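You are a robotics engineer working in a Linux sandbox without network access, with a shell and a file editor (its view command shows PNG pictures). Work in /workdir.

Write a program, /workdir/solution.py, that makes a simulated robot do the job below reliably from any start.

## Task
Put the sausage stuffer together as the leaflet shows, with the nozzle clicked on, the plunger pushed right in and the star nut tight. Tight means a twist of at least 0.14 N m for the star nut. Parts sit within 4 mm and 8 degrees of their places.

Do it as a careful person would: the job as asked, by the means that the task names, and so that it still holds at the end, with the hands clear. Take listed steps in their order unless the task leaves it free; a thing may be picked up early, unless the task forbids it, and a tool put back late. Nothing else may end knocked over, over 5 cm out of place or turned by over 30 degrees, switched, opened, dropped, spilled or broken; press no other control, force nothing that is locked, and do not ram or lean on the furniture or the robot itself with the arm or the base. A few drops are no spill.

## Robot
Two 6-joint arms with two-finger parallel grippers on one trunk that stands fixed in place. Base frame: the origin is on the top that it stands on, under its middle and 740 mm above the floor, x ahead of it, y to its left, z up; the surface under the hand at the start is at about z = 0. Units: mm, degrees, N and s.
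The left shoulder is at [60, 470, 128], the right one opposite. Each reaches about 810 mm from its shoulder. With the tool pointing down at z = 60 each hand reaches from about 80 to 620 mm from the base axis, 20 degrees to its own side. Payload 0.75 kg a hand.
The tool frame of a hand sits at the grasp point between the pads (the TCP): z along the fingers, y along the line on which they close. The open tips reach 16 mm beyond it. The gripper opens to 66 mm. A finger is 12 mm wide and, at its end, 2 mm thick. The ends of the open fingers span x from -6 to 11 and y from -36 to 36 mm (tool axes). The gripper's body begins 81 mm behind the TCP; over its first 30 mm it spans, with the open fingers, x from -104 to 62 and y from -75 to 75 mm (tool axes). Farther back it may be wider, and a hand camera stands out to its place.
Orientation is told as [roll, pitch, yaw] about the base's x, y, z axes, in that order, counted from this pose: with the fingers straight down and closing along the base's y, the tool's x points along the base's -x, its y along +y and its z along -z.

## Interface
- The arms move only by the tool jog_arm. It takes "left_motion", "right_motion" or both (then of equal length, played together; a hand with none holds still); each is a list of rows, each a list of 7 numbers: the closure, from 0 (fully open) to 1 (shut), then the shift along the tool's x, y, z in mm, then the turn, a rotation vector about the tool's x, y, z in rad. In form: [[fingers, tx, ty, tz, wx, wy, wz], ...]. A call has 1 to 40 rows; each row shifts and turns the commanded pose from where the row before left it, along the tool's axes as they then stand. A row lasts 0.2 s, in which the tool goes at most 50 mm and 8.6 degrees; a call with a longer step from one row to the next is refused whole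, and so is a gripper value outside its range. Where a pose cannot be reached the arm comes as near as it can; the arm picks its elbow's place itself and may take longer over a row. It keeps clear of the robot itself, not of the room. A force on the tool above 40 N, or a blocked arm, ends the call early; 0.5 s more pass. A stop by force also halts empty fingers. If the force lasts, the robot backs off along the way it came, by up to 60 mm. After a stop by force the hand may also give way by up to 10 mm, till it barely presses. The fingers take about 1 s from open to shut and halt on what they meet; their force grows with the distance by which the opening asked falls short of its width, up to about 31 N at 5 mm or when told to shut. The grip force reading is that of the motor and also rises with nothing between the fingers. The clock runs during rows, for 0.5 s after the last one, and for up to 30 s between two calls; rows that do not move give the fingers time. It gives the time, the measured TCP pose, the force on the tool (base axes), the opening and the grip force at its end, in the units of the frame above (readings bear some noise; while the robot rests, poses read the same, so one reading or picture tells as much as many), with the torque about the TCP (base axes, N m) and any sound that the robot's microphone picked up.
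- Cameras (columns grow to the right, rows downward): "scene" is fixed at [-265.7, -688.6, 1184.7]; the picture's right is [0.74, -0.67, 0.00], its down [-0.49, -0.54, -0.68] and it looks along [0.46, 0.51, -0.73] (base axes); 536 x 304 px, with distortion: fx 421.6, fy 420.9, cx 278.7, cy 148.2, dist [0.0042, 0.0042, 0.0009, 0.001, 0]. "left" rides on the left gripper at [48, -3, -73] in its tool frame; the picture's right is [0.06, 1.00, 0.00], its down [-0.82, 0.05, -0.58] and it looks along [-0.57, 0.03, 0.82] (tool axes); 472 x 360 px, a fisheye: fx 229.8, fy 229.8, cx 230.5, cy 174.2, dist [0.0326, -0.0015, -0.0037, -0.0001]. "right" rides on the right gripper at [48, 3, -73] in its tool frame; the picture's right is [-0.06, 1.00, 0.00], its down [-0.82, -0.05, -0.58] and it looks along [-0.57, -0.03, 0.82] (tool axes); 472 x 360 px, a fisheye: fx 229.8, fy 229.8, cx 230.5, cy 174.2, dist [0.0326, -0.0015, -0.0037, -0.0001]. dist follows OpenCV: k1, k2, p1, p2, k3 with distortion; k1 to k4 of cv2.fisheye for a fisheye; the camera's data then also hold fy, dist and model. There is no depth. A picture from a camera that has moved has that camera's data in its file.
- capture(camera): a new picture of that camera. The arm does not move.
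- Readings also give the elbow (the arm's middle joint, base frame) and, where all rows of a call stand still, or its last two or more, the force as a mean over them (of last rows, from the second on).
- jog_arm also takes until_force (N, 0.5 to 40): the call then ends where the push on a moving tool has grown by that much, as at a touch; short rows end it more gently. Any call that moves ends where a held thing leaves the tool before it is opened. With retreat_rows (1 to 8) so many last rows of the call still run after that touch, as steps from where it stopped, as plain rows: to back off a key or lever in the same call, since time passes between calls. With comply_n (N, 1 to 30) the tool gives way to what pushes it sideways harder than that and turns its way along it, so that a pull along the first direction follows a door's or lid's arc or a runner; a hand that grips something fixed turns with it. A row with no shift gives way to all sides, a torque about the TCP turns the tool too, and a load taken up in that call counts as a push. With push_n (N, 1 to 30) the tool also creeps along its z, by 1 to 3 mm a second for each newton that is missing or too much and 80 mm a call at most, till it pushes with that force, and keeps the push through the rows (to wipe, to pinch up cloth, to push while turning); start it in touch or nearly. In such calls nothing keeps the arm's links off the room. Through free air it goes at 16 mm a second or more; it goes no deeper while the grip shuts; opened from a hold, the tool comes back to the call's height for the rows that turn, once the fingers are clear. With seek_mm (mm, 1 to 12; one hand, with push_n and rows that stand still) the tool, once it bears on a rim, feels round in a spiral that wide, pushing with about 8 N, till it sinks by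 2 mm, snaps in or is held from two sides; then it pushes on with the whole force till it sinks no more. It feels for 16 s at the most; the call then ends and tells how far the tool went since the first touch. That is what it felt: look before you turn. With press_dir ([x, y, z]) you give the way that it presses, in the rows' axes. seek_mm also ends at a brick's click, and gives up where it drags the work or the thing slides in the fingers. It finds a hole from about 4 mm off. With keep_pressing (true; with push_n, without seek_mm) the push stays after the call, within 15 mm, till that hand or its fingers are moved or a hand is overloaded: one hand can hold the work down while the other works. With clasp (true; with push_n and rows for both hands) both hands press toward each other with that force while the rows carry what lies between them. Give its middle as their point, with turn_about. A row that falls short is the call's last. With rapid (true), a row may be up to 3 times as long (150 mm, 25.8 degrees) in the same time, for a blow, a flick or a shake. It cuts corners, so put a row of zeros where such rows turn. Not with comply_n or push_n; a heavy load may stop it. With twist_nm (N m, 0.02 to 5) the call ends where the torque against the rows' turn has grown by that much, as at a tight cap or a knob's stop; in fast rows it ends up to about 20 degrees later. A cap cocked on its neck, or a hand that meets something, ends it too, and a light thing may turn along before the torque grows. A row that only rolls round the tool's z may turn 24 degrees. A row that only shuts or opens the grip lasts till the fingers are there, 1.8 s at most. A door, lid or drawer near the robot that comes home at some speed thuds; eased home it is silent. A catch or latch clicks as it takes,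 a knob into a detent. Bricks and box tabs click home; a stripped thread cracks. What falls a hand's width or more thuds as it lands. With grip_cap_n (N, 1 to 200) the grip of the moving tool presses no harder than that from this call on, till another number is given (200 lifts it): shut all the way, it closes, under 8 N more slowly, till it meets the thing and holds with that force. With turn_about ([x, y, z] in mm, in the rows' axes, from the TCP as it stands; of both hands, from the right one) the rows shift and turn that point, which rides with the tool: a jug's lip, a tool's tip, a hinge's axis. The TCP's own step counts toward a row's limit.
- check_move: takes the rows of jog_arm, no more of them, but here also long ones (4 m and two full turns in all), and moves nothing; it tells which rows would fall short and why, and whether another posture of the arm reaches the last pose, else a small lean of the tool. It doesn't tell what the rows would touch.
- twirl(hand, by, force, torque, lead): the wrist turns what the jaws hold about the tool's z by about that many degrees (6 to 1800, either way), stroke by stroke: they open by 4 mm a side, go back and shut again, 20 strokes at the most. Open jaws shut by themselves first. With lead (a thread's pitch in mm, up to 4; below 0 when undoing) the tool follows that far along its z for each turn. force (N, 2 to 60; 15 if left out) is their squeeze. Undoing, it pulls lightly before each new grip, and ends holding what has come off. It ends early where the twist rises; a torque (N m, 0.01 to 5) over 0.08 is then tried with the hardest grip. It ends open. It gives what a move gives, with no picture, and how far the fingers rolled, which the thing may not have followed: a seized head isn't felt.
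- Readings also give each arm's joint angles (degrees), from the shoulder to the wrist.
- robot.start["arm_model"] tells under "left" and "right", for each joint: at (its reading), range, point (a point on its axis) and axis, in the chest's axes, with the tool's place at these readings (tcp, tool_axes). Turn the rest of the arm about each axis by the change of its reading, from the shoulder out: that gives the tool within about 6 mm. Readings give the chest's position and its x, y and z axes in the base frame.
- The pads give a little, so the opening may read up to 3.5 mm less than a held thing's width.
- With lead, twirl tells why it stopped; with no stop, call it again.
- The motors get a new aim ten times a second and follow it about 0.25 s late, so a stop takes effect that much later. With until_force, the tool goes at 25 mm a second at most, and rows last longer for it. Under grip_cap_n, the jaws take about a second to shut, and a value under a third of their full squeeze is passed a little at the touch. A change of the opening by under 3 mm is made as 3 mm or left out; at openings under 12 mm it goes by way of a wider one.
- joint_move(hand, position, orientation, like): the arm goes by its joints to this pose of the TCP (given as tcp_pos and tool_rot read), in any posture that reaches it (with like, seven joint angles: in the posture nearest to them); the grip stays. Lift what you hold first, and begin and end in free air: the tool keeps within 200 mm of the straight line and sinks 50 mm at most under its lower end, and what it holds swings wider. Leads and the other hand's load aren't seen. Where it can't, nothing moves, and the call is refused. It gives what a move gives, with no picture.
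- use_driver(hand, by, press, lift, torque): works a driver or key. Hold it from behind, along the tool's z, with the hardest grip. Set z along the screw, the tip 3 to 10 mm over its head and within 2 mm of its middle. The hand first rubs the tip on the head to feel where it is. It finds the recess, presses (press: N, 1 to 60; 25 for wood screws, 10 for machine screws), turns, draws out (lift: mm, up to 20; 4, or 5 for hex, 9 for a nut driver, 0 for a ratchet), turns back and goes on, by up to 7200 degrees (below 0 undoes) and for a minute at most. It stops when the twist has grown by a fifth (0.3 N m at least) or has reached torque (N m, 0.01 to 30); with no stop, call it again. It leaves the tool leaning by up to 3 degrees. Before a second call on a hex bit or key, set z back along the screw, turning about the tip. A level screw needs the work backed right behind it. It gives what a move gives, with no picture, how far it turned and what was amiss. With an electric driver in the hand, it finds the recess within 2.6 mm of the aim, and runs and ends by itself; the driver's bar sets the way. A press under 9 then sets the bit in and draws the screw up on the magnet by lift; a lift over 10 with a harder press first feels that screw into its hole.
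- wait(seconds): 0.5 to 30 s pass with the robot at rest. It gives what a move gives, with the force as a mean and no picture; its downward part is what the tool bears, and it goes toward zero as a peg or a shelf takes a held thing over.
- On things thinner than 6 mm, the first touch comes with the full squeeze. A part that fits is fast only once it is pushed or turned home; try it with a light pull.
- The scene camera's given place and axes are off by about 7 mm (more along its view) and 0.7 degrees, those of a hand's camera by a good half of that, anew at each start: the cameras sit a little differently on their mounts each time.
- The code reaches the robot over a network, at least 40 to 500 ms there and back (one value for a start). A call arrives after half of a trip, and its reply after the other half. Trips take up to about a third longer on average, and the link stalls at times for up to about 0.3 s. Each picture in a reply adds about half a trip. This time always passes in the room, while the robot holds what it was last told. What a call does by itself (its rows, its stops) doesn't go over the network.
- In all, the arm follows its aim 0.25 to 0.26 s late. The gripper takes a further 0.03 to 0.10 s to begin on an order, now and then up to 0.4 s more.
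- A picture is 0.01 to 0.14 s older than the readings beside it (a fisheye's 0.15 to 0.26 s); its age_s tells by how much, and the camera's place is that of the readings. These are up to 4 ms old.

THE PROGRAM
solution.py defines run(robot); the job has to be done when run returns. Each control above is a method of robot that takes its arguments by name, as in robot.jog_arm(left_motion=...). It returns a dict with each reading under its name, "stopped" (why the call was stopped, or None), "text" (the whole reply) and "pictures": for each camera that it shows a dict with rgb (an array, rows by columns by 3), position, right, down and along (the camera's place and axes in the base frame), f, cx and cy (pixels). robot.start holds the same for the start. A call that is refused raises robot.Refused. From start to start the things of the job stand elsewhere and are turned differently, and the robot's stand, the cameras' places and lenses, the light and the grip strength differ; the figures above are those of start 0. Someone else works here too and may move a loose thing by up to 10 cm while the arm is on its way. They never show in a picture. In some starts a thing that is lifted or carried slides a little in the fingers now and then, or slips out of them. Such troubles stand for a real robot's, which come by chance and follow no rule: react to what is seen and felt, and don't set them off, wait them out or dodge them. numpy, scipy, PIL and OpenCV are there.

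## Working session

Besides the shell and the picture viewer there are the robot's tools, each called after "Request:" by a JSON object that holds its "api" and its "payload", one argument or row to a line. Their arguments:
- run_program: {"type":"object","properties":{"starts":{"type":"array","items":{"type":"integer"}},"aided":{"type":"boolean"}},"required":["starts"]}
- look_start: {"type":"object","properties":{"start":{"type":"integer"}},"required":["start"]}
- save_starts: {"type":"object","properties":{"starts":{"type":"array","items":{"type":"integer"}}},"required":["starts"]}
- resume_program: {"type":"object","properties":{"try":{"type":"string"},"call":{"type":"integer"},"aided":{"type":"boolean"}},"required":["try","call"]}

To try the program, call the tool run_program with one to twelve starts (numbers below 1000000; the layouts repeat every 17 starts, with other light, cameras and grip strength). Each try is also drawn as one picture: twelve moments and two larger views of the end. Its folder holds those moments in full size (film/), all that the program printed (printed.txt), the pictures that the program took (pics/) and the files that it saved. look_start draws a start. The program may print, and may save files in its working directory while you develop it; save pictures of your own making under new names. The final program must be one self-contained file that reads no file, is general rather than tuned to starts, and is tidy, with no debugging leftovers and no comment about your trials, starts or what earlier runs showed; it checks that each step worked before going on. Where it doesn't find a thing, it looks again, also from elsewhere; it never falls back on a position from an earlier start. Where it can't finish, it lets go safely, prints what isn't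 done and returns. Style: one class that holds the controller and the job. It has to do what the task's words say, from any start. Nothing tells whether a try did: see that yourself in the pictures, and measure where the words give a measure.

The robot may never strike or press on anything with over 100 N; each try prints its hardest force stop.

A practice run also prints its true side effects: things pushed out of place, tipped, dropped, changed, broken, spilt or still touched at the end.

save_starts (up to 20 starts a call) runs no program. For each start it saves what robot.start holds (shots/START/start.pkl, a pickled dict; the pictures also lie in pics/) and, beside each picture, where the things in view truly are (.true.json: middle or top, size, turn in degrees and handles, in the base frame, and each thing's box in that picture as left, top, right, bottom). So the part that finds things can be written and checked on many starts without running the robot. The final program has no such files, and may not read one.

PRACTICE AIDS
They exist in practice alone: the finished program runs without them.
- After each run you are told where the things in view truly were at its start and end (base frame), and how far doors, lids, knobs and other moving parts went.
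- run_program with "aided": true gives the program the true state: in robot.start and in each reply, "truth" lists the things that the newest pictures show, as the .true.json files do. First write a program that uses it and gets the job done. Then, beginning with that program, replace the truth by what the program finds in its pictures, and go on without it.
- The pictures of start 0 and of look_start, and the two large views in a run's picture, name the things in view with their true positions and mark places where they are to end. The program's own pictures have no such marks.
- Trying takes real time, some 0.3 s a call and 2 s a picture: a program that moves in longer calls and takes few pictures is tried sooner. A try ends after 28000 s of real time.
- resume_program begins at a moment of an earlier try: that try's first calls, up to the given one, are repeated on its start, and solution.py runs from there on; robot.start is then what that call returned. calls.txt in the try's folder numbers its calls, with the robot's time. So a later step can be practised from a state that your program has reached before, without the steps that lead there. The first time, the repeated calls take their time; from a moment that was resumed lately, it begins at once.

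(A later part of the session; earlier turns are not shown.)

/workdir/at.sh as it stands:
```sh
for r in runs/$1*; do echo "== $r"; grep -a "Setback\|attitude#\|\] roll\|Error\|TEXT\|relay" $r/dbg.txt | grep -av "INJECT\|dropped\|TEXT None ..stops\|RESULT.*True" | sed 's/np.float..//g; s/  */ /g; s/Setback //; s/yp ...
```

Request:
{"api": "run_program", "payload": {
  "starts": [43,50,55],
  "aided": true
}}

```text
start 43: the program ran to its end; ended at 878 s after 450 calls; force stops 0; side effects: none; picture: runs/049_start43/film.png
truly, at the start (base frame, mm): stuffer barrel middle [285.0, 239.0, 42.0], turned 5.0 degrees; plunger middle [244.0, -76.0, 33.0], turned -96.0 degrees; stuffer lever middle [491.0, -247.0, 18.0], turned 20.0 degrees; sausage nozzle middle [459.0, 365.0, 30.0], turned -113.0 degrees; star nut middle [473.0, 284.0, 11.0], turned -106.0 degrees; plunger rest middle [244.0, -68.0, 14.0], turned -96.0 degrees; barrel rest middle [281.0, 241.0, 15.0], turned -85.0 degrees; nozzle rest middle [459.0, 360.0, 13.0], turned -93.0 degrees; lever rest middle [467.0, -280.0, 8.0], turned -169.0 degrees; leaflet middle [682.0, 111.0, 133.0], turned -86.0 degrees
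truly, at the end (base frame, mm): stuffer barrel middle [285.0, 239.0, 42.0], turned 5.0 degrees; plunger middle [244.0, -76.0, 33.0], turned -96.0 degrees; stuffer lever middle [445.0, -244.0, 6.0], turned 10.0 degrees; sausage nozzle middle [459.0, 365.0, 30.0], turned -113.0 degrees; star nut middle [473.0, 284.0, 11.0], turned -106.0 degrees; nozzle rest middle [459.0, 360.0, 13.0], turned -93.0 degrees; barrel rest middle [281.0, 241.0, 15.0], turned -85.0 degrees; lever rest middle [468.0, -281.0, 8.0], turned -171.0 degrees

start 50: the program ran to its end; ended at 693 s after 332 calls; force stops 0; side effects: none; picture: runs/049_start50/film.png
truly, at the start (base frame, mm): stuffer barrel middle [198.0, 203.0, 42.0], turned 23.0 degrees; plunger middle [241.0, -41.0, 33.0], turned -67.0 degrees; stuffer lever middle [462.0, -177.0, 15.0], turned 37.0 degrees; sausage nozzle middle [298.0, 368.0, 30.0], turned -146.0 degrees; star nut middle [444.0, 368.0, 11.0], turned 71.0 degrees; nozzle rest middle [295.0, 363.0, 13.0], turned -126.0 degrees; barrel rest middle [194.0, 203.0, 15.0], turned -67.0 degrees; lever rest middle [472.0, -216.0, 8.0], turned 171.0 degrees
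truly, at the end (base frame, mm): stuffer barrel middle [198.0, 203.0, 42.0], turned 23.0 degrees; plunger middle [241.0, -41.0, 33.0], turned -67.0 degrees; stuffer lever middle [460.0, -257.0, 6.0], turned -15.0 degrees; sausage nozzle middle [298.0, 368.0, 30.0], turned -146.0 degrees; star nut middle [444.0, 368.0, 11.0], turned 71.0 degrees; nozzle rest middle [295.0, 363.0, 13.0], turned -126.0 degrees; barrel rest middle [194.0, 203.0, 15.0], turned -67.0 degrees; lever rest middle [482.0, -147.0, 8.0], turned 139.0 degrees

start 55: the program ran to its end; ended at 485 s after 231 calls; force stops 0; side effects: none; picture: runs/049_start55/film.png
truly, at the start (base frame, mm): stuffer barrel middle [100.0, 159.0, 42.0], turned 22.0 degrees; plunger middle [123.0, -172.0, 33.0], turned -117.0 degrees; stuffer lever middle [394.0, -205.0, 6.0], turned -175.0 degrees; sausage nozzle middle [195.0, 370.0, 30.0], turned -108.0 degrees; star nut middle [376.0, 300.0, 11.0], turned 18.0 degrees; leaflet middle [608.0, 157.0, 133.0], turned -90.0 degrees; nozzle rest middle [195.0, 364.0, 13.0], turned -88.0 degrees; meat basin middle [580.0, 580.0, 36.0], turned -90.0 degrees; lever rest middle [380.0, -290.0, 8.0], turned 180.0 degrees; barrel rest middle [96.0, 159.0, 15.0], turned -68.0 degrees
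truly, at the end (base frame, mm): stuffer barrel middle [100.0, 159.0, 42.0], turned 22.0 degrees; plunger middle [123.0, -172.0, 33.0], turned -117.0 degrees; stuffer lever middle [378.0, -326.0, 6.0], turned -174.0 degrees; sausage nozzle middle [195.0, 370.0, 30.0], turned -108.0 degrees; star nut middle [376.0, 300.0, 11.0], turned 18.0 degrees; nozzle rest middle [195.0, 364.0, 13.0], turned -88.0 degrees; lever rest middle [378.0, -281.0, 8.0], turned -174.0 degrees; meat basin middle [580.0, 580.0, 36.0], turned -90.0 degrees; plunger rest middle [126.0, -165.0, 14.0], turned -117.0 degrees; barrel rest middle [96.0, 159.0, 15.0], turned -68.0 degrees; leaflet middle [608.0, 157.0, 133.0], turned -90.0 degrees
```

```bash
cd /workdir && for r in 43 50 55; do echo == $r; grep -a "Setback\|attitude#\|\] roll\|Error\|TEXT\|shut" runs/049_start$r/dbg.txt | grep -av "INJECT\|dropped\|RESULT.*True" | sed 's/np.float..//g; s/  */ /g; s/Setback //; s/TRUTH \[(\[.*, \([0-9]*\).0\], [-0-9.]*,/T z\1/; s/[(),]//g; s/l0.00.*lever//; s/attitude#[0-9]*/att/; s/\[\(-*[0-9]*\) [-0-9 ]* \(-*[0-9]*\)\]/\1..\2/; s/shut \([0-9.]*\).*/shut \1/; s/^[0-9]*s \[[0-9]*\]//' | uniq | tr '\n' ';' | cut -c1-1100; echo; done
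```

```text
== 43
T z18 23]; att s0.79 w380  23.3;T z18 23]; shut 23.5;T z70 22];T z21 2]; att s0.73 w365  1.68;T z21 2]; att s0.74 w358  1.52;T z21 2]; shut 23.4;T z74 1];T z12 90]; att s0.53 w218  44.18; att s0.85 w408  90.46; roll right 180 -45..45; rolling 45 -45..45 [ 516.4 -319.8 22.2]; shut 5.4; att s0.87 w425  1.24;T z6 179]; att s0.85 w406  1.07;T z6 179]; shut 23.4;T z59 180];T z12 90]; att s0.51 w205  57.83; att s0.61 w279  90.06; roll right 180 -45..30; rolling 30 -45..30 [ 436.4 -248.2 24.4]; shut 5.5; att s0.80 w371  1.96;T z6 179];

== 50
T z15 5]; att s0.78 w364  4.84;T z15 5]; shut 23.4;T z64 5];T z12 90]; att s0.85 w365  89.68; roll right 0 -15..25; rolling 25 -25..25 [ 335.9 -313.3 22.6]; shut 5.4; att s0.09 w35  98.25; att s0.88 w413  1.29;T z6 1]; att s0.83 w389  1.33;T z6 1]; shut 23.4;T z64 1];T z6 1]; att s0.82 w366  1.24;T z6 1]; att s0.85 w392  1.29;T z6 1]; shut 23.4;T z56 1];unreachable;T z6 1]; att s0.86 w369  1.17;T z6 1];

== 55
T z6 1]; att s0.81 w359  1.45;T z6 1]; shut 23.5;T z62 1];T z6 1]; att s0.85 w353  1.36;T z6 1]; att s0.83 w360  1.39;T z6 1]; shut 23.6;T z62 2];T z6 1]; att s0.83 w358  1.18;T z6 1]; att s0.81 w358  1.58;T z6 1]; shut 23.5;T z61 2];T z6 1]; att s0.86 w361  1.48;T z6 1];
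```

```bash
cd /workdir && python3 tmp/tidy.py && wc -l solution.py && ls runs | tail -8 && cat mk.sh
```

```text
unused name __init__
lines 1737 longest 144
1737 solution.py
048_start52
048_start55
048_start57
048_start58
048_start60
049_start43
049_start50
049_start55
cd /workdir; cat src/a_geo.py src/b_shape.py src/c_things.py src/c_vision.py src/c_find.py src/[d-h]_*.py "$@" > solution.py; python3 -m py_compile solution.py
```

```bash
cd /workdir && cat src/h_job.py
```

```text
    # ------------------------------------------------------------ the job

    def seat(self, name):
        """Where a part belongs; the lever's place goes with the plunger's pin."""
        base = self.places["base"]
        if name == "lever":
            return base @ lever_seat(apply(inv(base) @ self.places["plunger"], PIN))
        return base @ SEATS[name]

    def sits(self, name, views, doubt, mm, degrees):
        """Measures a part, and tells whether it sits in its place within so many mm and degrees."""
        shows = self.measure(name, views, doubt)
        miss = inv(self.seat(name)) @ self.places[name]
        axes = {"barrel": [X], "nozzle": [X], "nut": [Z]}.get(name, [X, Z])
        return shows and np.linalg.norm(miss[:3, 3]) < mm and max(angle(miss[:3, :3] @ axis, axis) for axis in axes) < degrees

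    def look_over(self, name, hand):
        """Views of a part's place from two sides."""
        target = self.seat(name)[:3, 3]
        self.park(OTHER[hand])
        return [self.look(hand, target, 230, heading(target - SHOULDER[hand]) + swing, 35) for swing in (-35, 35)]

    def check(self, name, views, doubt, mm=3.0, degrees=4.0):
        """Makes sure that a part sits in its place; in doubt, it is looked at again."""
        if not (self.sits(name, views, doubt, mm, degrees) or self.sits(name, self.look_over(name, views[0].hand), 4 * doubt, mm, degrees)):
            raise Setback(f"the {name} does not sit in its place")

    def fit_barrel(self):
        """Lowers the barrel with the front cradle between its collar and its shoulder."""
        hand, seat = "left", self.seat("barrel")
        arm, neck = self.arms[hand], (-57, 0, 0)
        self.fetch("barrel", hand, [seat, shift(z=60) @ seat])
        seat = self.seat("barrel")
        self.travel(hand, seat @ shift(5, 0, 72) @ inv(arm.grip))
        self.orient(hand)
        self.bring(hand, seat @ shift(5, 0, 55), within=(1.5, 3))
        self.bring(hand, seat @ shift(2, 0, 31), neck)
        self.orient(hand)
        arm.touching = True
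        # The shoulder feels along the cradle till the collar is past its top, then leaves it to clear the slot's floor.
        self.glide(hand, seat @ shift(-2, 0, 30) @ inv(arm.grip), speed=5)
        self.note("down", dd(self.held(hand, seat)), self.reading[hand + "_force"])
        self.sink(hand, apply(arm.grip, neck), seat[2, 3] + 21, 3, -2 * seat[:3, 0])
        self.orient(hand)
        self.note("down", dd(self.held(hand, seat)), self.reading[hand + "_force"])
        if apply(self.held(hand, seat), neck)[2] > 23:
            raise Setback("the barrel's collar rests on the cradle")
        for height in (19.5, 6):
            self.glide(hand, seat @ shift(1.2, 0, height) @ inv(arm.grip), speed=5)
            self.note("down", dd(self.held(hand, seat)), self.reading[hand + "_force"])
        for side in (-1, 1, -1):
            self.sink(hand, arm.grip[:3, 3], seat[2, 3] - 3, 3, 1.5 * side * seat[:3, 0])
            self.orient(hand)
            self.note("down", dd(self.held(hand, seat)), self.reading[hand + "_force"])
            if apply(self.held(hand, seat), neck)[2] < 2.2:
                self.release(hand)
                return self.check("barrel", self.orient(hand), spread(2, (0.1, 1.5, 1)), degrees=2.0)
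        raise Setback("the barrel jams in the cradles")

    def fit_nozzle(self):
        """Pushes the nozzle on the barrel's outlet, harder and harder, till it clicks."""
        hand, seat = "left", self.seat("nozzle")
        arm, mouth = self.arms[hand], (42.5, 0, 0)
        if self.clicked and not arm.load:
            return
        self.fetch("nozzle", hand, [seat, seat @ shift(-30, 0, 30)])
        seat = self.seat("nozzle")
        self.travel(hand, seat @ shift(-45, 0, 25) @ inv(arm.grip))
        self.orient(hand)
        self.bring(hand, seat @ shift(-26, 0, 0), mouth, (1, 1))
        self.orient(hand)
        self.bring(hand, seat @ shift(-19, 0, 0), mouth, (0.9, 0.9))
        arm.way_out, self.clicked = -35 * seat[:3, 0], False
        for depth in (16, 13, 10, 7):
            self.settle(hand, seat @ shift(-depth) @ inv(arm.grip), apply(arm.grip, mouth), (0.8, 0.8), tries=3, spare=np.inf)
            arm.touching = True
            self.note("enter", depth, dd(self.held(hand, seat)), self.reading[hand + "_force"])
        for force in (7, 11, 15, 18, 21, 24, 27, 30):
            depth, clicked = self.held(hand, seat)[0, 3], self.clicked
            self.press(hand, seat @ shift(min(depth + 2, 0)) @ inv(arm.grip), apply(arm.grip, mouth), force * seat[:3, 0] - force / 10 * Z)
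            self.note("push", force, dd(self.held(hand, seat)), self.reading[hand + "_force"])
            along, *aside = apply(self.held(hand, seat), mouth) - mouth
            if clicked or force >= 11 and along < -10 or np.hypot(*aside) > 3.5:
                break
        if not self.clicked:
            raise Setback("the nozzle does not click on")
        self.release(hand)

    def check_nozzle(self):
        seat = self.seat("nozzle")
        view = self.look("left", apply(seat, (45, 0, 0)), 190, heading(seat[:, 0]) + 50, 30)
        self.check("barrel", [view], spread(1.5, (0.1, 0.7, 0.7)), 4.0)
        self.check("nozzle", [view], spread(2.5, (0.1, 1.5, 1.5)), 3.5, 6.0)

    def fit_plunger(self):
        """Lays the plunger's rod in the guide and slides its head into the barrel, watched by the other hand."""
        hand, watcher, seat = "right", "left", self.seat("plunger")
        arm, head, entry = self.arms[hand], (-108, 0, 0), shift(133, 0, 0.2)
        self.fetch("plunger", hand, [seat @ entry @ shift(z=50), seat @ entry @ shift(-55)])
        self.mark("plungerheld")
        seat = self.seat("plunger")
        entry = seat @ entry
        self.travel(hand, entry @ shift(z=65) @ inv(arm.grip))
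        self.orient(hand)
        self.bring(hand, entry @ shift(z=45), within=(1.5, 3))
        self.aim_at(watcher, apply(entry, (-100, 0, 0)), 210, heading(seat[:, 0]) + 70, 45)
        self.orient(hand, watcher)
        self.bring(hand, entry @ shift(z=18), (-68, 0, 0))
        self.sink(hand, apply(arm.grip, (-68, 0, 0)), seat[2, 3] + 4, 3)
        arm.touching = False
        for _ in range(2):
            self.bring(hand, entry @ shift(*head) @ turn(Y, -1.5) @ inv(shift(*head)), head, (1.0, 1.0))
            self.orient(hand, watcher)
        # The head enters with the shoulder at rest, whose friction would make it jump.
        for depth in (2, 5, 8, 11, 14):
            self.settle(hand, entry @ shift(-depth) @ inv(arm.grip), apply(arm.grip, head), (0.8, 0.8), tries=3, spare=np.inf)
            arm.touching = depth > 4
            self.note("enter", depth, dd(self.held(hand, entry)), apply(self.held(hand, entry), head) - head, self.reading[hand + "_force"])
        for depth in (20, 29, 40):
            arm.way_out = seat[:3, 0] * depth
            self.glide(hand, entry @ shift(-depth) @ inv(arm.grip), speed=5)
            self.note("slide", depth, dd(self.held(hand, entry)), self.reading[hand + "_force"])
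            if self.held(hand, entry)[0, 3] > 7 - depth:
                break
        self.orient(hand, watcher)
        self.note("in", dd(self.held(hand, entry)), self.reading[hand + "_force"])
        arm.way_out = -seat[:3, 0] * self.held(hand, entry)[0, 3]
        if self.held(hand, entry)[0, 3] > -28:
            raise Setback("the plunger's head catches on the barrel")
        self.release(hand)

    def push_plunger(self):
        """Pushes the plunger right in, with the fingers against the end of its rod."""
        hand, seat = "right", self.seat("plunger")
        arm, pusher = self.arms[hand], upright((108, 0, -6), 180, 22) @ shift(1.3, 0, -16)
        out = (inv(seat) @ self.places["plunger"])[0, 3]
        self.park("left")
        self.travel(hand, seat @ shift(out + 15, 0, 45) @ pusher)
        self.measure("plunger", self.orient(hand), SLIDING)
        out = max((inv(seat) @ self.places["plunger"])[0, 3], 1)
        self.fingers(hand, 6)
        self.glide(hand, seat @ shift(out + 10) @ pusher, speed=12)
        self.settle(hand, seat @ shift(out + 10) @ pusher, TIP, (1.5, 1.5))
        for depth in np.linspace(out, 1, int(out / 25) + 2):
            self.glide(hand, seat @ shift(depth) @ pusher, speed=8)
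            self.places["plunger"] = seat @ shift(depth)
            self.note("shove", depth, dd(inv(seat) @ self.tool(hand) @ inv(pusher)), self.reading[hand + "_force"])
        arm.touching = True
        for force in (4, 8):
            self.press(hand, seat @ shift(-1) @ pusher, TIP, -force * seat[:3, 0])
            self.note("shove", force, dd(inv(seat) @ self.tool(hand) @ inv(pusher)), self.reading[hand + "_force"])
        self.press(hand, self.tool(hand), TIP, np.zeros(3))
        arm.touching = False
        self.glide(hand, seat @ shift(15) @ pusher, speed=10)
        self.glide(hand, seat @ shift(15, 0, 45) @ pusher, speed=15)
        self.fingers(hand, OPENING)
        self.check("plunger", self.orient(hand), SLIDING, 3.0, 6.0)

    def onto_stud(self, hand, seat, mouth):
        """Lines the mouth of the held part's hole up over the stud, by the cameras of both hands, and sinks it on.

        A part that lands on the stud's tip slides outward, so the aim lies a little inward.
        """
        arm, tip = self.arms[hand], apply(self.places["base"], STUD)
        axes = turn(Z, heading(tip - SHOULDER[hand]))[:3, :3]
        for aside in ((-0.6, 0, 0), (-0.6, 0, 0), (-1.8, 0, 0), (-0.6, 1.3, 0), (-0.6, -1.3, 0), (0.7, 0, 0)):
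            aim = tip + axes @ aside
            hover = shift(*aim - apply(seat, mouth)) @ seat
            for height, within in ((10, (1, 2)), (4, (0.4, 1.5)), (4, (0.3, 1.5)), (4, (0.3, 1.5))):
                self.bring(hand, shift(z=height) @ hover, mouth, within)
                self.orient(hand, OTHER[hand])
                miss = apply(self.tool(hand) @ arm.grip, mouth) - aim
                self.note("over", miss)
                if np.hypot(*miss[:2]) < 0.7 and 1 < miss[2] < 7:
                    break
            ends = []
            for force in (0, 2.5, -2.5, 0):    # on the stud, it does not yield to a push from either side
                self.sink(hand, apply(arm.grip, mouth), tip[2] - 7, 2, force * axes[:, 1])
                ends.append(apply(self.tool(hand) @ arm.grip, mouth))
                self.note("wig", force, ends[-1] - tip)
            self.orient(hand, OTHER[hand])
            miss = apply(self.tool(hand) @ arm.grip, mouth) - tip
            self.note("on", miss)
            if miss[2] < -3 and np.hypot(*miss[:2]) < 3 and np.hypot(*(ends[2] - ends[1])[:2]) < 2.5:
                return
            arm.touching = False
            self.glide(hand, shift(z=12) @ self.tool(hand), speed=8)
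        raise Setback(f"the {arm.load} does not go on the stud")

    def fit_lever(self):
        """Sinks the lever's hole on the stud, then its slot on the plunger's pin."""
        goals = [shift(z=height) @ self.seat("lever") for height in (0, 50)]
        hand = "right" if any(option.cost < 1.5 for option in self.holds("lever", "right", goals)) else "left"
        arm, watcher, stud = self.arms[hand], OTHER[hand], apply(self.places["base"], STUD)
        self.fetch("lever", hand, goals)
        self.mark("leverheld")
        if self.wary:    # the pin may have been shifted
            self.measure("plunger", self.look_over("plunger", watcher), SLIDING)
        seat = self.seat("lever")
        self.travel(hand, shift(z=65) @ seat @ inv(arm.grip))
        self.orient(hand)
        self.bring(hand, shift(z=40) @ seat, HOLE, (1.5, 3))
        self.aim_at(watcher, stud, 190, slant=50)
        self.orient(hand, watcher)
        self.onto_stud(hand, seat @ turn(Y, -2), HOLE)
        for force in (0, 2.5, -2.5, 2.5):    # eased from side to side, the slot finds the pin
            if self.held(hand, seat)[2, 3] > 4:
                self.sink(hand, arm.grip[:3, 3], seat[2, 3] + 1, 3, force * seat[:3, 1])
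        self.orient(hand, watcher)
        self.note("down", dd(self.held(hand, seat)), self.reading[hand + "_force"])
        if self.held(hand, seat)[2, 3] > 12:
            raise Setback("the lever does not go down on the pin")
        self.release(hand, 34)
        self.check("lever", self.orient(hand, watcher), spread((1.5, 2, 4), (3, 3, 1.5)), 14.0, 8.0)

    def check_lever(self):
        """Makes sure that lever and plunger are in place. If the plunger has been drawn out, the lever pushes it back."""
        views = self.look_over("lever", "right")
        home = self.sits("plunger", views, SLIDING, 3.0, 6.0)
        self.check("lever", views, spread((1.5, 3, 3), (2, 2, 2)), 7.0, 6.0)
        if home:
            return
        plans = [(hand, self.plan_grip("lever", hand, self.holds("lever", hand))) for hand in SIDE]
        if not any(plan for _, plan in plans):
            raise Setback("the lever is out of reach")
        hand, plan = min(plans, key=lambda entry: entry[1].cost if entry[1] else np.inf)
        self.hover("lever", hand, plan.tool)
        self.grasp("lever", hand, plan.take, PARTS["lever"].gape, PARTS["lever"].width)
        base = self.places["base"]
        self.places.update(plunger=base @ SEATS["plunger"], lever=base @ SEATS["lever"])
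        for force in (4, 7):
            self.press(hand, self.places["lever"] @ plan.take, TIP, -force * self.places["lever"][:3, 1])
        self.press(hand, self.tool(hand), TIP, np.zeros(3))
        self.fingers(hand, 34)
        self.withdraw(hand)
        self.check("plunger", self.look_over("lever", "right"), SLIDING, 4.0, 6.0)

    def nut_plan(self):
        """The hand that is nearer to the stud, the nut's seat as it faces that hand, and the ends of a stroke."""
        middle = self.seat("nut")[:3, 3]
        hand = min(SIDE, key=lambda hand: np.linalg.norm(middle - SHOULDER[hand]))
        seat = shift(*middle) @ turn(Z, heading(middle - SHOULDER[hand]))
        return hand, seat, [shift(z=15) @ seat @ turn(Z, side * SWING) for side in (1, -1)]

    def clear_nut(self):
        """Gets the nut to the side of the hand that is to turn it, before the other parts bar the way."""
        hand, _, ends = self.nut_plan()
        holds = self.holds("nut", hand, ends)
        later = [(SHAPES[name], self.places["base"] @ SEATS[name]) for name in ("nozzle", "plunger", "lever")]
        self.empty_hands()
        for _ in range(4):
            self.find("nut")
            if SIDE[hand] * self.places["nut"][1, 3] > 140 and self.plan_grip("nut", hand, holds, later):
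                return
            self.move_aside("nut", hand, holds, later)
        raise Setback("the nut finds no place to wait")

    def start_nut(self):
        """Sinks the nut on the stud and gives it a first turn."""
        hand, seat, ends = self.nut_plan()
        arm, watcher, stud = self.arms[hand], OTHER[hand], apply(self.places["base"], STUD)
        self.fetch("nut", hand, ends)
        self.mark("nutheld")
        seat = seat @ turn(Z, -20 * SIDE[hand])
        self.travel(hand, shift(z=60) @ seat @ inv(arm.grip))
        self.orient(hand)
        self.bring(hand, shift(z=35) @ seat, HUB, (1.5, 3))
        self.aim_at(watcher, stud, 190, heading(-seat[:, 0]) - 35 * SIDE[hand], 60)
        self.orient(hand, watcher)
        self.onto_stud(hand, seat, HUB)
        self.glide(hand, frame(ends[1][:3, :3], (self.tool(hand) @ arm.grip)[:3, 3]) @ inv(arm.grip), speed=15, point=arm.grip[:3, 3])
        self.release(hand, 44)
        self.check("nut", self.orient(hand, watcher), spread((2, 2, 3), (2, 2, 20)), 11.0, 8.0)

    def tighten_nut(self):
        """Turns the nut down stroke by stroke, till its twist is well beyond what the arm's own friction shows."""
        hand, seat, ends = self.nut_plan()
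        arm, hold = self.arms[hand], self.holds("nut", hand, ends)[0].hold

        def tool_at(swing):
            return frame(seat[:3, :3], self.places["nut"][:3, 3]) @ turn(Z, swing) @ hold

        def swing_to(swing):
            self.glide(hand, tool_at(swing), speed=21, point=inv(hold)[:3, 3])
            return self.reading[hand + "_torque"][2]

        self.park(OTHER[hand])
        self.travel(hand, shift(z=45) @ tool_at(SWING))
        self.spot("nut", hand, spread(3, (0.3, 0.3, 20)))
        swing_to(SWING)
        idle, twists = swing_to(-SWING), [0.0]
        for stroke in range(50):
            self.fingers(hand, 44)
            arm.touching = False
            swing_to(SWING)
            if stroke % 3 == 0:
                self.spot("nut", hand, spread(1.5, (0.3, 0.3, 20)))
            self.settle(hand, tool_at(SWING), TIP, (1.5, 2), tries=5)
            self.fingers(hand, 0)
            arm.touching = True
            down = self.places["nut"][2, 3] < seat[2, 3] + 2.5
            twists.append(0.0)
            for swing in np.linspace(SWING, -SWING, 9 if down else 2)[1:]:
                twists[-1] = max(twists[-1], swing_to(swing) - idle)
                if twists[-1] > FIRM:
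                    break
            self.note("stroke", stroke, twists[-1], idle, self.places["nut"][2, 3] - seat[2, 3], self.reading[hand + "_grip_width"])
            if down and min(twists[-2:]) > TIGHT + 0.06:
                break
        self.fingers(hand, 44)
        self.withdraw(hand)
        if twists[-1] < TIGHT:
            raise Setback("the nut does not come tight")
        self.check("nut", self.orient(hand), spread(2, (1, 1, 20)), 4.0)

    def run(self):
        steps = ((self.find_base, "finding the base"), (self.survey, "finding the parts"),
                 (self.fit_barrel, "seating the barrel"), (self.clear_nut, "moving the nut aside"),
                 (self.fit_nozzle, "clicking the nozzle on"), (self.check_nozzle, "checking the nozzle"),
                 (self.fit_plunger, "putting the plunger in"), (self.push_plunger, "pushing the plunger right in"),
                 (self.fit_lever, "putting the lever on"), (self.check_lever, "checking lever and plunger"),
                 (self.start_nut, "starting the nut"), (self.tighten_nut, "tightening the nut"),
                 (self.check_nozzle, "checking the nozzle again"), (self.check_lever, "checking lever and plunger again"))
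        for index, (step, what) in enumerate(steps):
            if index < getattr(self, "done", 0): continue  # self.note(
            if not self.attempt(step, what):
                print("Not done:", ", ".join(what for _, what in steps[index:]))
                break
            self.done = index + 1  # self.note(
            self.mark(step.__name__ + "2" * (index > 11))
        else:
            print("The stuffer is put together.")
        self.attempt(self.finish, "clearing the hands")

    def attempt(self, step, what):
        """Does a step, again after each setback, and tells whether it worked in the end."""
        for count in range(ATTEMPTS):
            self.wary = count > 0
            try:
                if count:
                    self.recover()
                if count and count % 2 == 0:    # a fresh grip may do better
                    self.empty_hands()
                step()
                return True
            except (Setback, self.robot.Refused) as setback:
                print(f"Setback while {what}: {setback}")
        return False

    def recover(self):
        """Takes stock of what the hands still hold, and brings them out into free air."""
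        for hand, arm in self.arms.items():
            if arm.load and not self.gripping(hand):
                self.places[arm.load], arm.load = self.tool(hand) @ arm.grip, None
            if not arm.load:
                self.fingers(hand, min(max(self.reading[hand + "_grip_width"] + 12, 40), OPENING))
            elif arm.way_out is not None:
                self.glide(hand, shift(*arm.way_out) @ self.tool(hand), speed=5)
            self.withdraw(hand)

    def finish(self):
        """Lays down whatever is still held and parks both hands."""
        if any(arm.load or arm.touching for arm in self.arms.values()):
            self.recover()
            self.empty_hands()
        for hand in SIDE:
            self.park(hand)


def run(robot):
    Assembler(robot).run()
```

Request:
{"api": "run_program", "payload": {
  "starts": [61,62,63,64,65,66,67,68]
}}

```text
start 61: the program ran to its end; ended at 1757 s after 991 calls; force stops 0; side effects: none; picture: runs/050_start61/film.png
truly, at the start (base frame, mm): stuffer barrel middle [250.0, 193.0, 42.0], turned 34.0 degrees; plunger middle [184.0, -123.0, 33.0], turned -52.0 degrees; stuffer lever middle [443.0, -280.0, 7.0], turned -60.0 degrees; sausage nozzle middle [386.0, 303.0, 30.0], turned -82.0 degrees; star nut middle [438.0, 386.0, 11.0], turned -140.0 degrees; barrel rest middle [246.0, 193.0, 15.0], turned -56.0 degrees; nozzle rest middle [389.0, 298.0, 13.0], turned -62.0 degrees; plunger rest middle [179.0, -117.0, 14.0], turned -52.0 degrees; leaflet middle [673.0, 120.0, 133.0], turned -85.0 degrees; lever rest middle [505.0, -295.0, 8.0], turned -154.0 degrees
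truly, at the end (base frame, mm): stuffer barrel middle [420.0, 119.0, 68.0], turned -1.0 degrees; plunger middle [420.0, 58.0, 68.0], turned -90.0 degrees; stuffer lever middle [400.0, -19.0, 78.0], turned 143.0 degrees; sausage nozzle middle [420.0, 225.0, 68.0], turned -92.0 degrees; star nut middle [490.0, -85.0, 93.0], turned 31.0 degrees; nozzle rest middle [389.0, 298.0, 13.0], turned -62.0 degrees; barrel rest middle [246.0, 193.0, 15.0], turned -56.0 degrees; lever rest middle [505.0, -295.0, 8.0], turned -154.0 degrees; plunger rest middle [179.0, -117.0, 14.0], turned -52.0 degrees
The stuffer is put together.

start 62: the program ran to its end; ended at 2133 s after 1137 calls; force stops 0; side effects: none; picture: runs/050_start62/film.png
truly, at the start (base frame, mm): stuffer barrel middle [257.0, 228.0, 42.0], turned -30.0 degrees; plunger middle [191.0, -33.0, 33.0], turned -88.0 degrees; stuffer lever middle [496.0, -252.0, 9.0], turned 28.0 degrees; sausage nozzle middle [468.0, 366.0, 30.0], turned -85.0 degrees; star nut middle [496.0, 244.0, 11.0], turned -123.0 degrees; plunger rest middle [191.0, -25.0, 14.0], turned -88.0 degrees; barrel rest middle [255.0, 231.0, 15.0], turned -120.0 degrees; nozzle rest middle [470.0, 361.0, 13.0], turned -65.0 degrees; leaflet middle [655.0, 57.0, 133.0], turned -90.0 degrees; lever rest middle [587.0, -239.0, 8.0], turned 147.0 degrees
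truly, at the end (base frame, mm): stuffer barrel middle [420.0, 119.0, 68.0], turned -1.0 degrees; plunger middle [420.0, 58.0, 68.0], turned -90.0 degrees; stuffer lever middle [333.0, 390.0, 25.0], turned 163.0 degrees; sausage nozzle middle [420.0, 225.0, 68.0], turned -169.0 degrees; star nut middle [258.0, -322.0, 11.0], turned 165.0 degrees; nozzle rest middle [476.0, 345.0, 13.0], turned -64.0 degrees; barrel rest middle [256.0, 231.0, 15.0], turned -120.0 degrees; lever rest middle [587.0, -239.0, 8.0], turned 147.0 degrees
Setback while moving the nut aside: the nut has moved
Setback while putting the lever on: stopped in row 7 (right hand): the held thing left the tool; the commanded pose is now the measured one
Setback while putting the lever on: stopped in row 7 (right hand): the held thing left the tool; the commanded pose is now the measured one
Setback while putting the lever on: stopped in row 31 (left hand): the held thing left the tool; the commanded pose is now the measured one
Setback while putting the lever on: the lever does not lie the right way up
Setback while putting the lever on: the lever has moved
Setback while putting the lever on: stopped in row 20 (left hand): the held thing left the tool; the commanded pose is now the measured one
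Setback while putting the lever on: the lever does not lie the right way up
Not done: putting the lever on, checking lever and plunger, starting the nut, tightening the nut, checking the nozzle again, checking lever and plunger again

start 63: the program ran to its end; ended at 1105 s after 666 calls; force stops 0; side effects: st lever is still touched; picture: runs/050_start63/film.png
truly, at the start (base frame, mm): stuffer barrel middle [249.0, 262.0, 42.0], turned 19.0 degrees; plunger middle [230.0, 51.0, 33.0], turned -72.0 degrees; stuffer lever middle [469.0, -169.0, 6.0], turned -135.0 degrees; sausage nozzle middle [404.0, 423.0, 30.0], turned -115.0 degrees; star nut middle [472.0, 357.0, 11.0], turned 23.0 degrees; nozzle rest middle [403.0, 418.0, 13.0], turned -95.0 degrees; barrel rest middle [245.0, 263.0, 15.0], turned -71.0 degrees; leaflet middle [644.0, 251.0, 133.0], turned -81.0 degrees; plunger rest middle [228.0, 58.0, 14.0], turned -72.0 degrees
truly, at the end (base frame, mm): stuffer barrel middle [420.0, 219.0, 68.0], turned -1.0 degrees; plunger middle [420.0, 159.0, 68.0], turned -90.0 degrees; stuffer lever middle [386.0, 70.0, 176.0], turned 149.0 degrees; sausage nozzle middle [420.0, 325.0, 68.0], turned -2.0 degrees; star nut middle [472.0, 357.0, 11.0], turned 23.0 degrees; lever rest middle [426.0, -114.0, 8.0], turned -152.0 degrees; plunger rest middle [226.0, 59.0, 14.0], turned -73.0 degrees; barrel rest middle [245.0, 263.0, 15.0], turned -71.0 degrees; leaflet middle [644.0, 251.0, 133.0], turned -81.0 degrees; nozzle rest middle [403.0, 418.0, 13.0], turned -95.0 degrees
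Setback while putting the lever on: the lever cannot be passed on
Setback while putting the lever on: the left arm falls short
Setback while putting the lever on: the right arm falls short
Setback while putting the lever on: the right arm falls short
Setback while putting the lever on: the right arm falls short
Setback while putting the lever on: the right arm falls short
Setback while putting the lever on: the right arm falls short
Not done: putting the lever on, checking lever and plunger, starting the nut, tightening the nut, checking the nozzle again, checking lever and plunger again
Setback while clearing the hands: the right arm falls short
Setback while clearing the hands: the right arm falls short
Setback while clearing the hands: the right arm falls short
Setback while clearing the hands: the right arm falls short
Setback while clearing the hands: the right arm falls short
Setback while clearing the hands: the right arm falls short
Setback while clearing the hands: the right arm falls short

start 64: the program ran to its end; ended at 1299 s after 869 calls; force stops 0; side effects: none; picture: runs/050_start64/film.png
truly, at the start (base frame, mm): stuffer barrel middle [168.0, 149.0, 42.0], turned 14.0 degrees; plunger middle [204.0, -159.0, 33.0], turned -117.0 degrees; stuffer lever middle [454.0, -303.0, 8.0], turned -104.0 degrees; sausage nozzle middle [329.0, 360.0, 30.0], turned -129.0 degrees; star nut middle [366.0, 203.0, 11.0], turned 171.0 degrees; plunger rest middle [208.0, -152.0, 14.0], turned -117.0 degrees; barrel rest middle [164.0, 150.0, 15.0], turned -76.0 degrees; nozzle rest middle [327.0, 355.0, 13.0], turned -109.0 degrees; lever rest middle [418.0, -291.0, 8.0], turned 172.0 degrees; leaflet middle [617.0, 65.0, 133.0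], turned -96.0 degrees
truly, at the end (base frame, mm): stuffer barrel middle [370.0, 69.0, 68.0], turned -1.0 degrees; plunger middle [370.0, 8.0, 68.0], turned -90.0 degrees; stuffer lever middle [349.0, -71.0, 78.0], turned 145.0 degrees; sausage nozzle middle [370.0, 175.0, 68.0], turned -1.0 degrees; star nut middle [440.0, -135.0, 93.0], turned 30.0 degrees; nozzle rest middle [327.0, 355.0, 13.0], turned -109.0 degrees; lever rest middle [424.0, -292.0, 8.0], turned 172.0 degrees; plunger rest middle [207.0, -152.0, 14.0], turned -117.0 degrees; barrel rest middle [164.0, 151.0, 15.0], turned -76.0 degrees; meat basin middle [630.0, 530.0, 36.0], turned -90.0 degrees
The stuffer is put together.

start 65: the program ran to its end; ended at 1449 s after 915 calls; force stops 0; side effects: none; picture: runs/050_start65/film.png
truly, at the start (base frame, mm): stuffer barrel middle [262.0, 217.0, 42.0], turned 8.0 degrees; plunger middle [290.0, -119.0, 33.0], turned -95.0 degrees; stuffer lever middle [554.0, -242.0, 8.0], turned -91.0 degrees; sausage nozzle middle [446.0, 347.0, 30.0], turned -89.0 degrees; star nut middle [552.0, 217.0, 11.0], turned -127.0 degrees; barrel rest middle [259.0, 218.0, 15.0], turned -82.0 degrees; plunger rest middle [291.0, -112.0, 14.0], turned -95.0 degrees; nozzle rest middle [448.0, 342.0, 13.0], turned -69.0 degrees; lever rest middle [506.0, -268.0, 8.0], turned -179.0 degrees; leaflet middle [702.0, 117.0, 133.0], turned -92.0 degrees
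truly, at the end (base frame, mm): stuffer barrel middle [420.0, 119.0, 68.0], turned -1.0 degrees; plunger middle [421.0, 58.0, 68.0], turned -90.0 degrees; stuffer lever middle [401.0, -19.0, 78.0], turned 143.0 degrees; sausage nozzle middle [420.0, 225.0, 68.0], turned -176.0 degrees; star nut middle [490.0, -85.0, 93.0], turned -30.0 degrees; nozzle rest middle [447.0, 342.0, 13.0], turned -70.0 degrees; barrel rest middle [259.0, 218.0, 15.0], turned -82.0 degrees; lever rest middle [506.0, -268.0, 8.0], turned -179.0 degrees; plunger rest middle [289.0, -112.0, 14.0], turned -95.0 degrees
The stuffer is put together.

start 66: the program ran to its end; ended at 1282 s after 801 calls; force stops 0; side effects: none; picture: runs/050_start66/film.png
truly, at the start (base frame, mm): stuffer barrel middle [192.0, 80.0, 42.0], turned -22.0 degrees; plunger middle [120.0, -192.0, 33.0], turned -66.0 degrees; stuffer lever middle [467.0, -201.0, 6.0], turned 87.0 degrees; sausage nozzle middle [136.0, 237.0, 30.0], turned -80.0 degrees; star nut middle [440.0, 162.0, 11.0], turned 42.0 degrees; barrel rest middle [189.0, 83.0, 15.0], turned -112.0 degrees; nozzle rest middle [138.0, 232.0, 13.0], turned -60.0 degrees; plunger rest middle [116.0, -185.0, 14.0], turned -66.0 degrees; leaflet middle [601.0, 15.0, 133.0], turned -90.0 degrees; lever rest middle [380.0, -390.0, 8.0], turned 180.0 degrees
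truly, at the end (base frame, mm): stuffer barrel middle [319.0, 19.0, 68.0], turned -1.0 degrees; plunger middle [320.0, -43.0, 68.0], turned -90.0 degrees; stuffer lever middle [299.0, -121.0, 78.0], turned 145.0 degrees; sausage nozzle middle [319.0, 125.0, 68.0], turned 1.0 degrees; star nut middle [390.0, -185.0, 93.0], turned 150.0 degrees; lever rest middle [380.0, -390.0, 8.0], turned 180.0 degrees; nozzle rest middle [138.0, 232.0, 13.0], turned -60.0 degrees; meat basin middle [580.0, 480.0, 36.0], turned -90.0 degrees; plunger rest middle [115.0, -186.0, 14.0], turned -67.0 degrees
The stuffer is put together.

start 67: the program ran to its end; ended at 1360 s after 888 calls; force stops 0; side effects: none; picture: runs/050_start67/film.png
truly, at the start (base frame, mm): stuffer barrel middle [198.0, 203.0, 42.0], turned 23.0 degrees; plunger middle [241.0, -41.0, 33.0], turned -67.0 degrees; stuffer lever middle [462.0, -177.0, 15.0], turned 37.0 degrees; sausage nozzle middle [298.0, 368.0, 30.0], turned -146.0 degrees; star nut middle [444.0, 368.0, 11.0], turned 71.0 degrees; nozzle rest middle [295.0, 363.0, 13.0], turned -126.0 degrees; barrel rest middle [194.0, 203.0, 15.0], turned -67.0 degrees; lever rest middle [472.0, -216.0, 8.0], turned 171.0 degrees
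truly, at the end (base frame, mm): stuffer barrel middle [420.0, 219.0, 68.0], turned -1.0 degrees; plunger middle [420.0, 159.0, 68.0], turned -90.0 degrees; stuffer lever middle [401.0, 80.0, 78.0], turned 144.0 degrees; sausage nozzle middle [420.0, 325.0, 68.0], turned -179.0 degrees; star nut middle [490.0, 15.0, 93.0], turned 147.0 degrees; nozzle rest middle [295.0, 363.0, 13.0], turned -126.0 degrees; barrel rest middle [194.0, 203.0, 15.0], turned -67.0 degrees; lever rest middle [472.0, -216.0, 8.0], turned 171.0 degrees
The stuffer is put together.

start 68: the program ran to its end; ended at 1913 s after 980 calls; force stops 0; side effects: none; picture: runs/050_start68/film.png
truly, at the start (base frame, mm): stuffer barrel middle [273.0, 259.0, 42.0], turned 10.0 degrees; plunger middle [308.0, -132.0, 33.0], turned -83.0 degrees; stuffer lever middle [570.0, -306.0, 8.0], turned -90.0 degrees; sausage nozzle middle [446.0, 379.0, 30.0], turned -141.0 degrees; star nut middle [448.0, 276.0, 11.0], turned 154.0 degrees; plunger rest middle [307.0, -124.0, 14.0], turned -83.0 degrees; barrel rest middle [269.0, 260.0, 15.0], turned -80.0 degrees; nozzle rest middle [444.0, 374.0, 13.0], turned -121.0 degrees; lever rest middle [561.0, -272.0, 8.0], turned 180.0 degrees; leaflet middle [703.0, 117.0, 133.0], turned -89.0 degrees
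truly, at the end (base frame, mm): stuffer barrel middle [421.0, 119.0, 68.0], turned -1.0 degrees; plunger middle [420.0, 58.0, 68.0], turned -90.0 degrees; stuffer lever middle [399.0, -21.0, 78.0], turned 145.0 degrees; sausage nozzle middle [421.0, 225.0, 68.0], turned -55.0 degrees; star nut middle [490.0, -85.0, 93.0], turned 33.0 degrees; nozzle rest middle [444.0, 374.0, 13.0], turned -121.0 degrees; barrel rest middle [269.0, 260.0, 15.0], turned -80.0 degrees; lever rest middle [561.0, -272.0, 8.0], turned 180.0 degrees; plunger rest middle [305.0, -125.0, 14.0], turned -84.0 degrees
The stuffer is put together.
```

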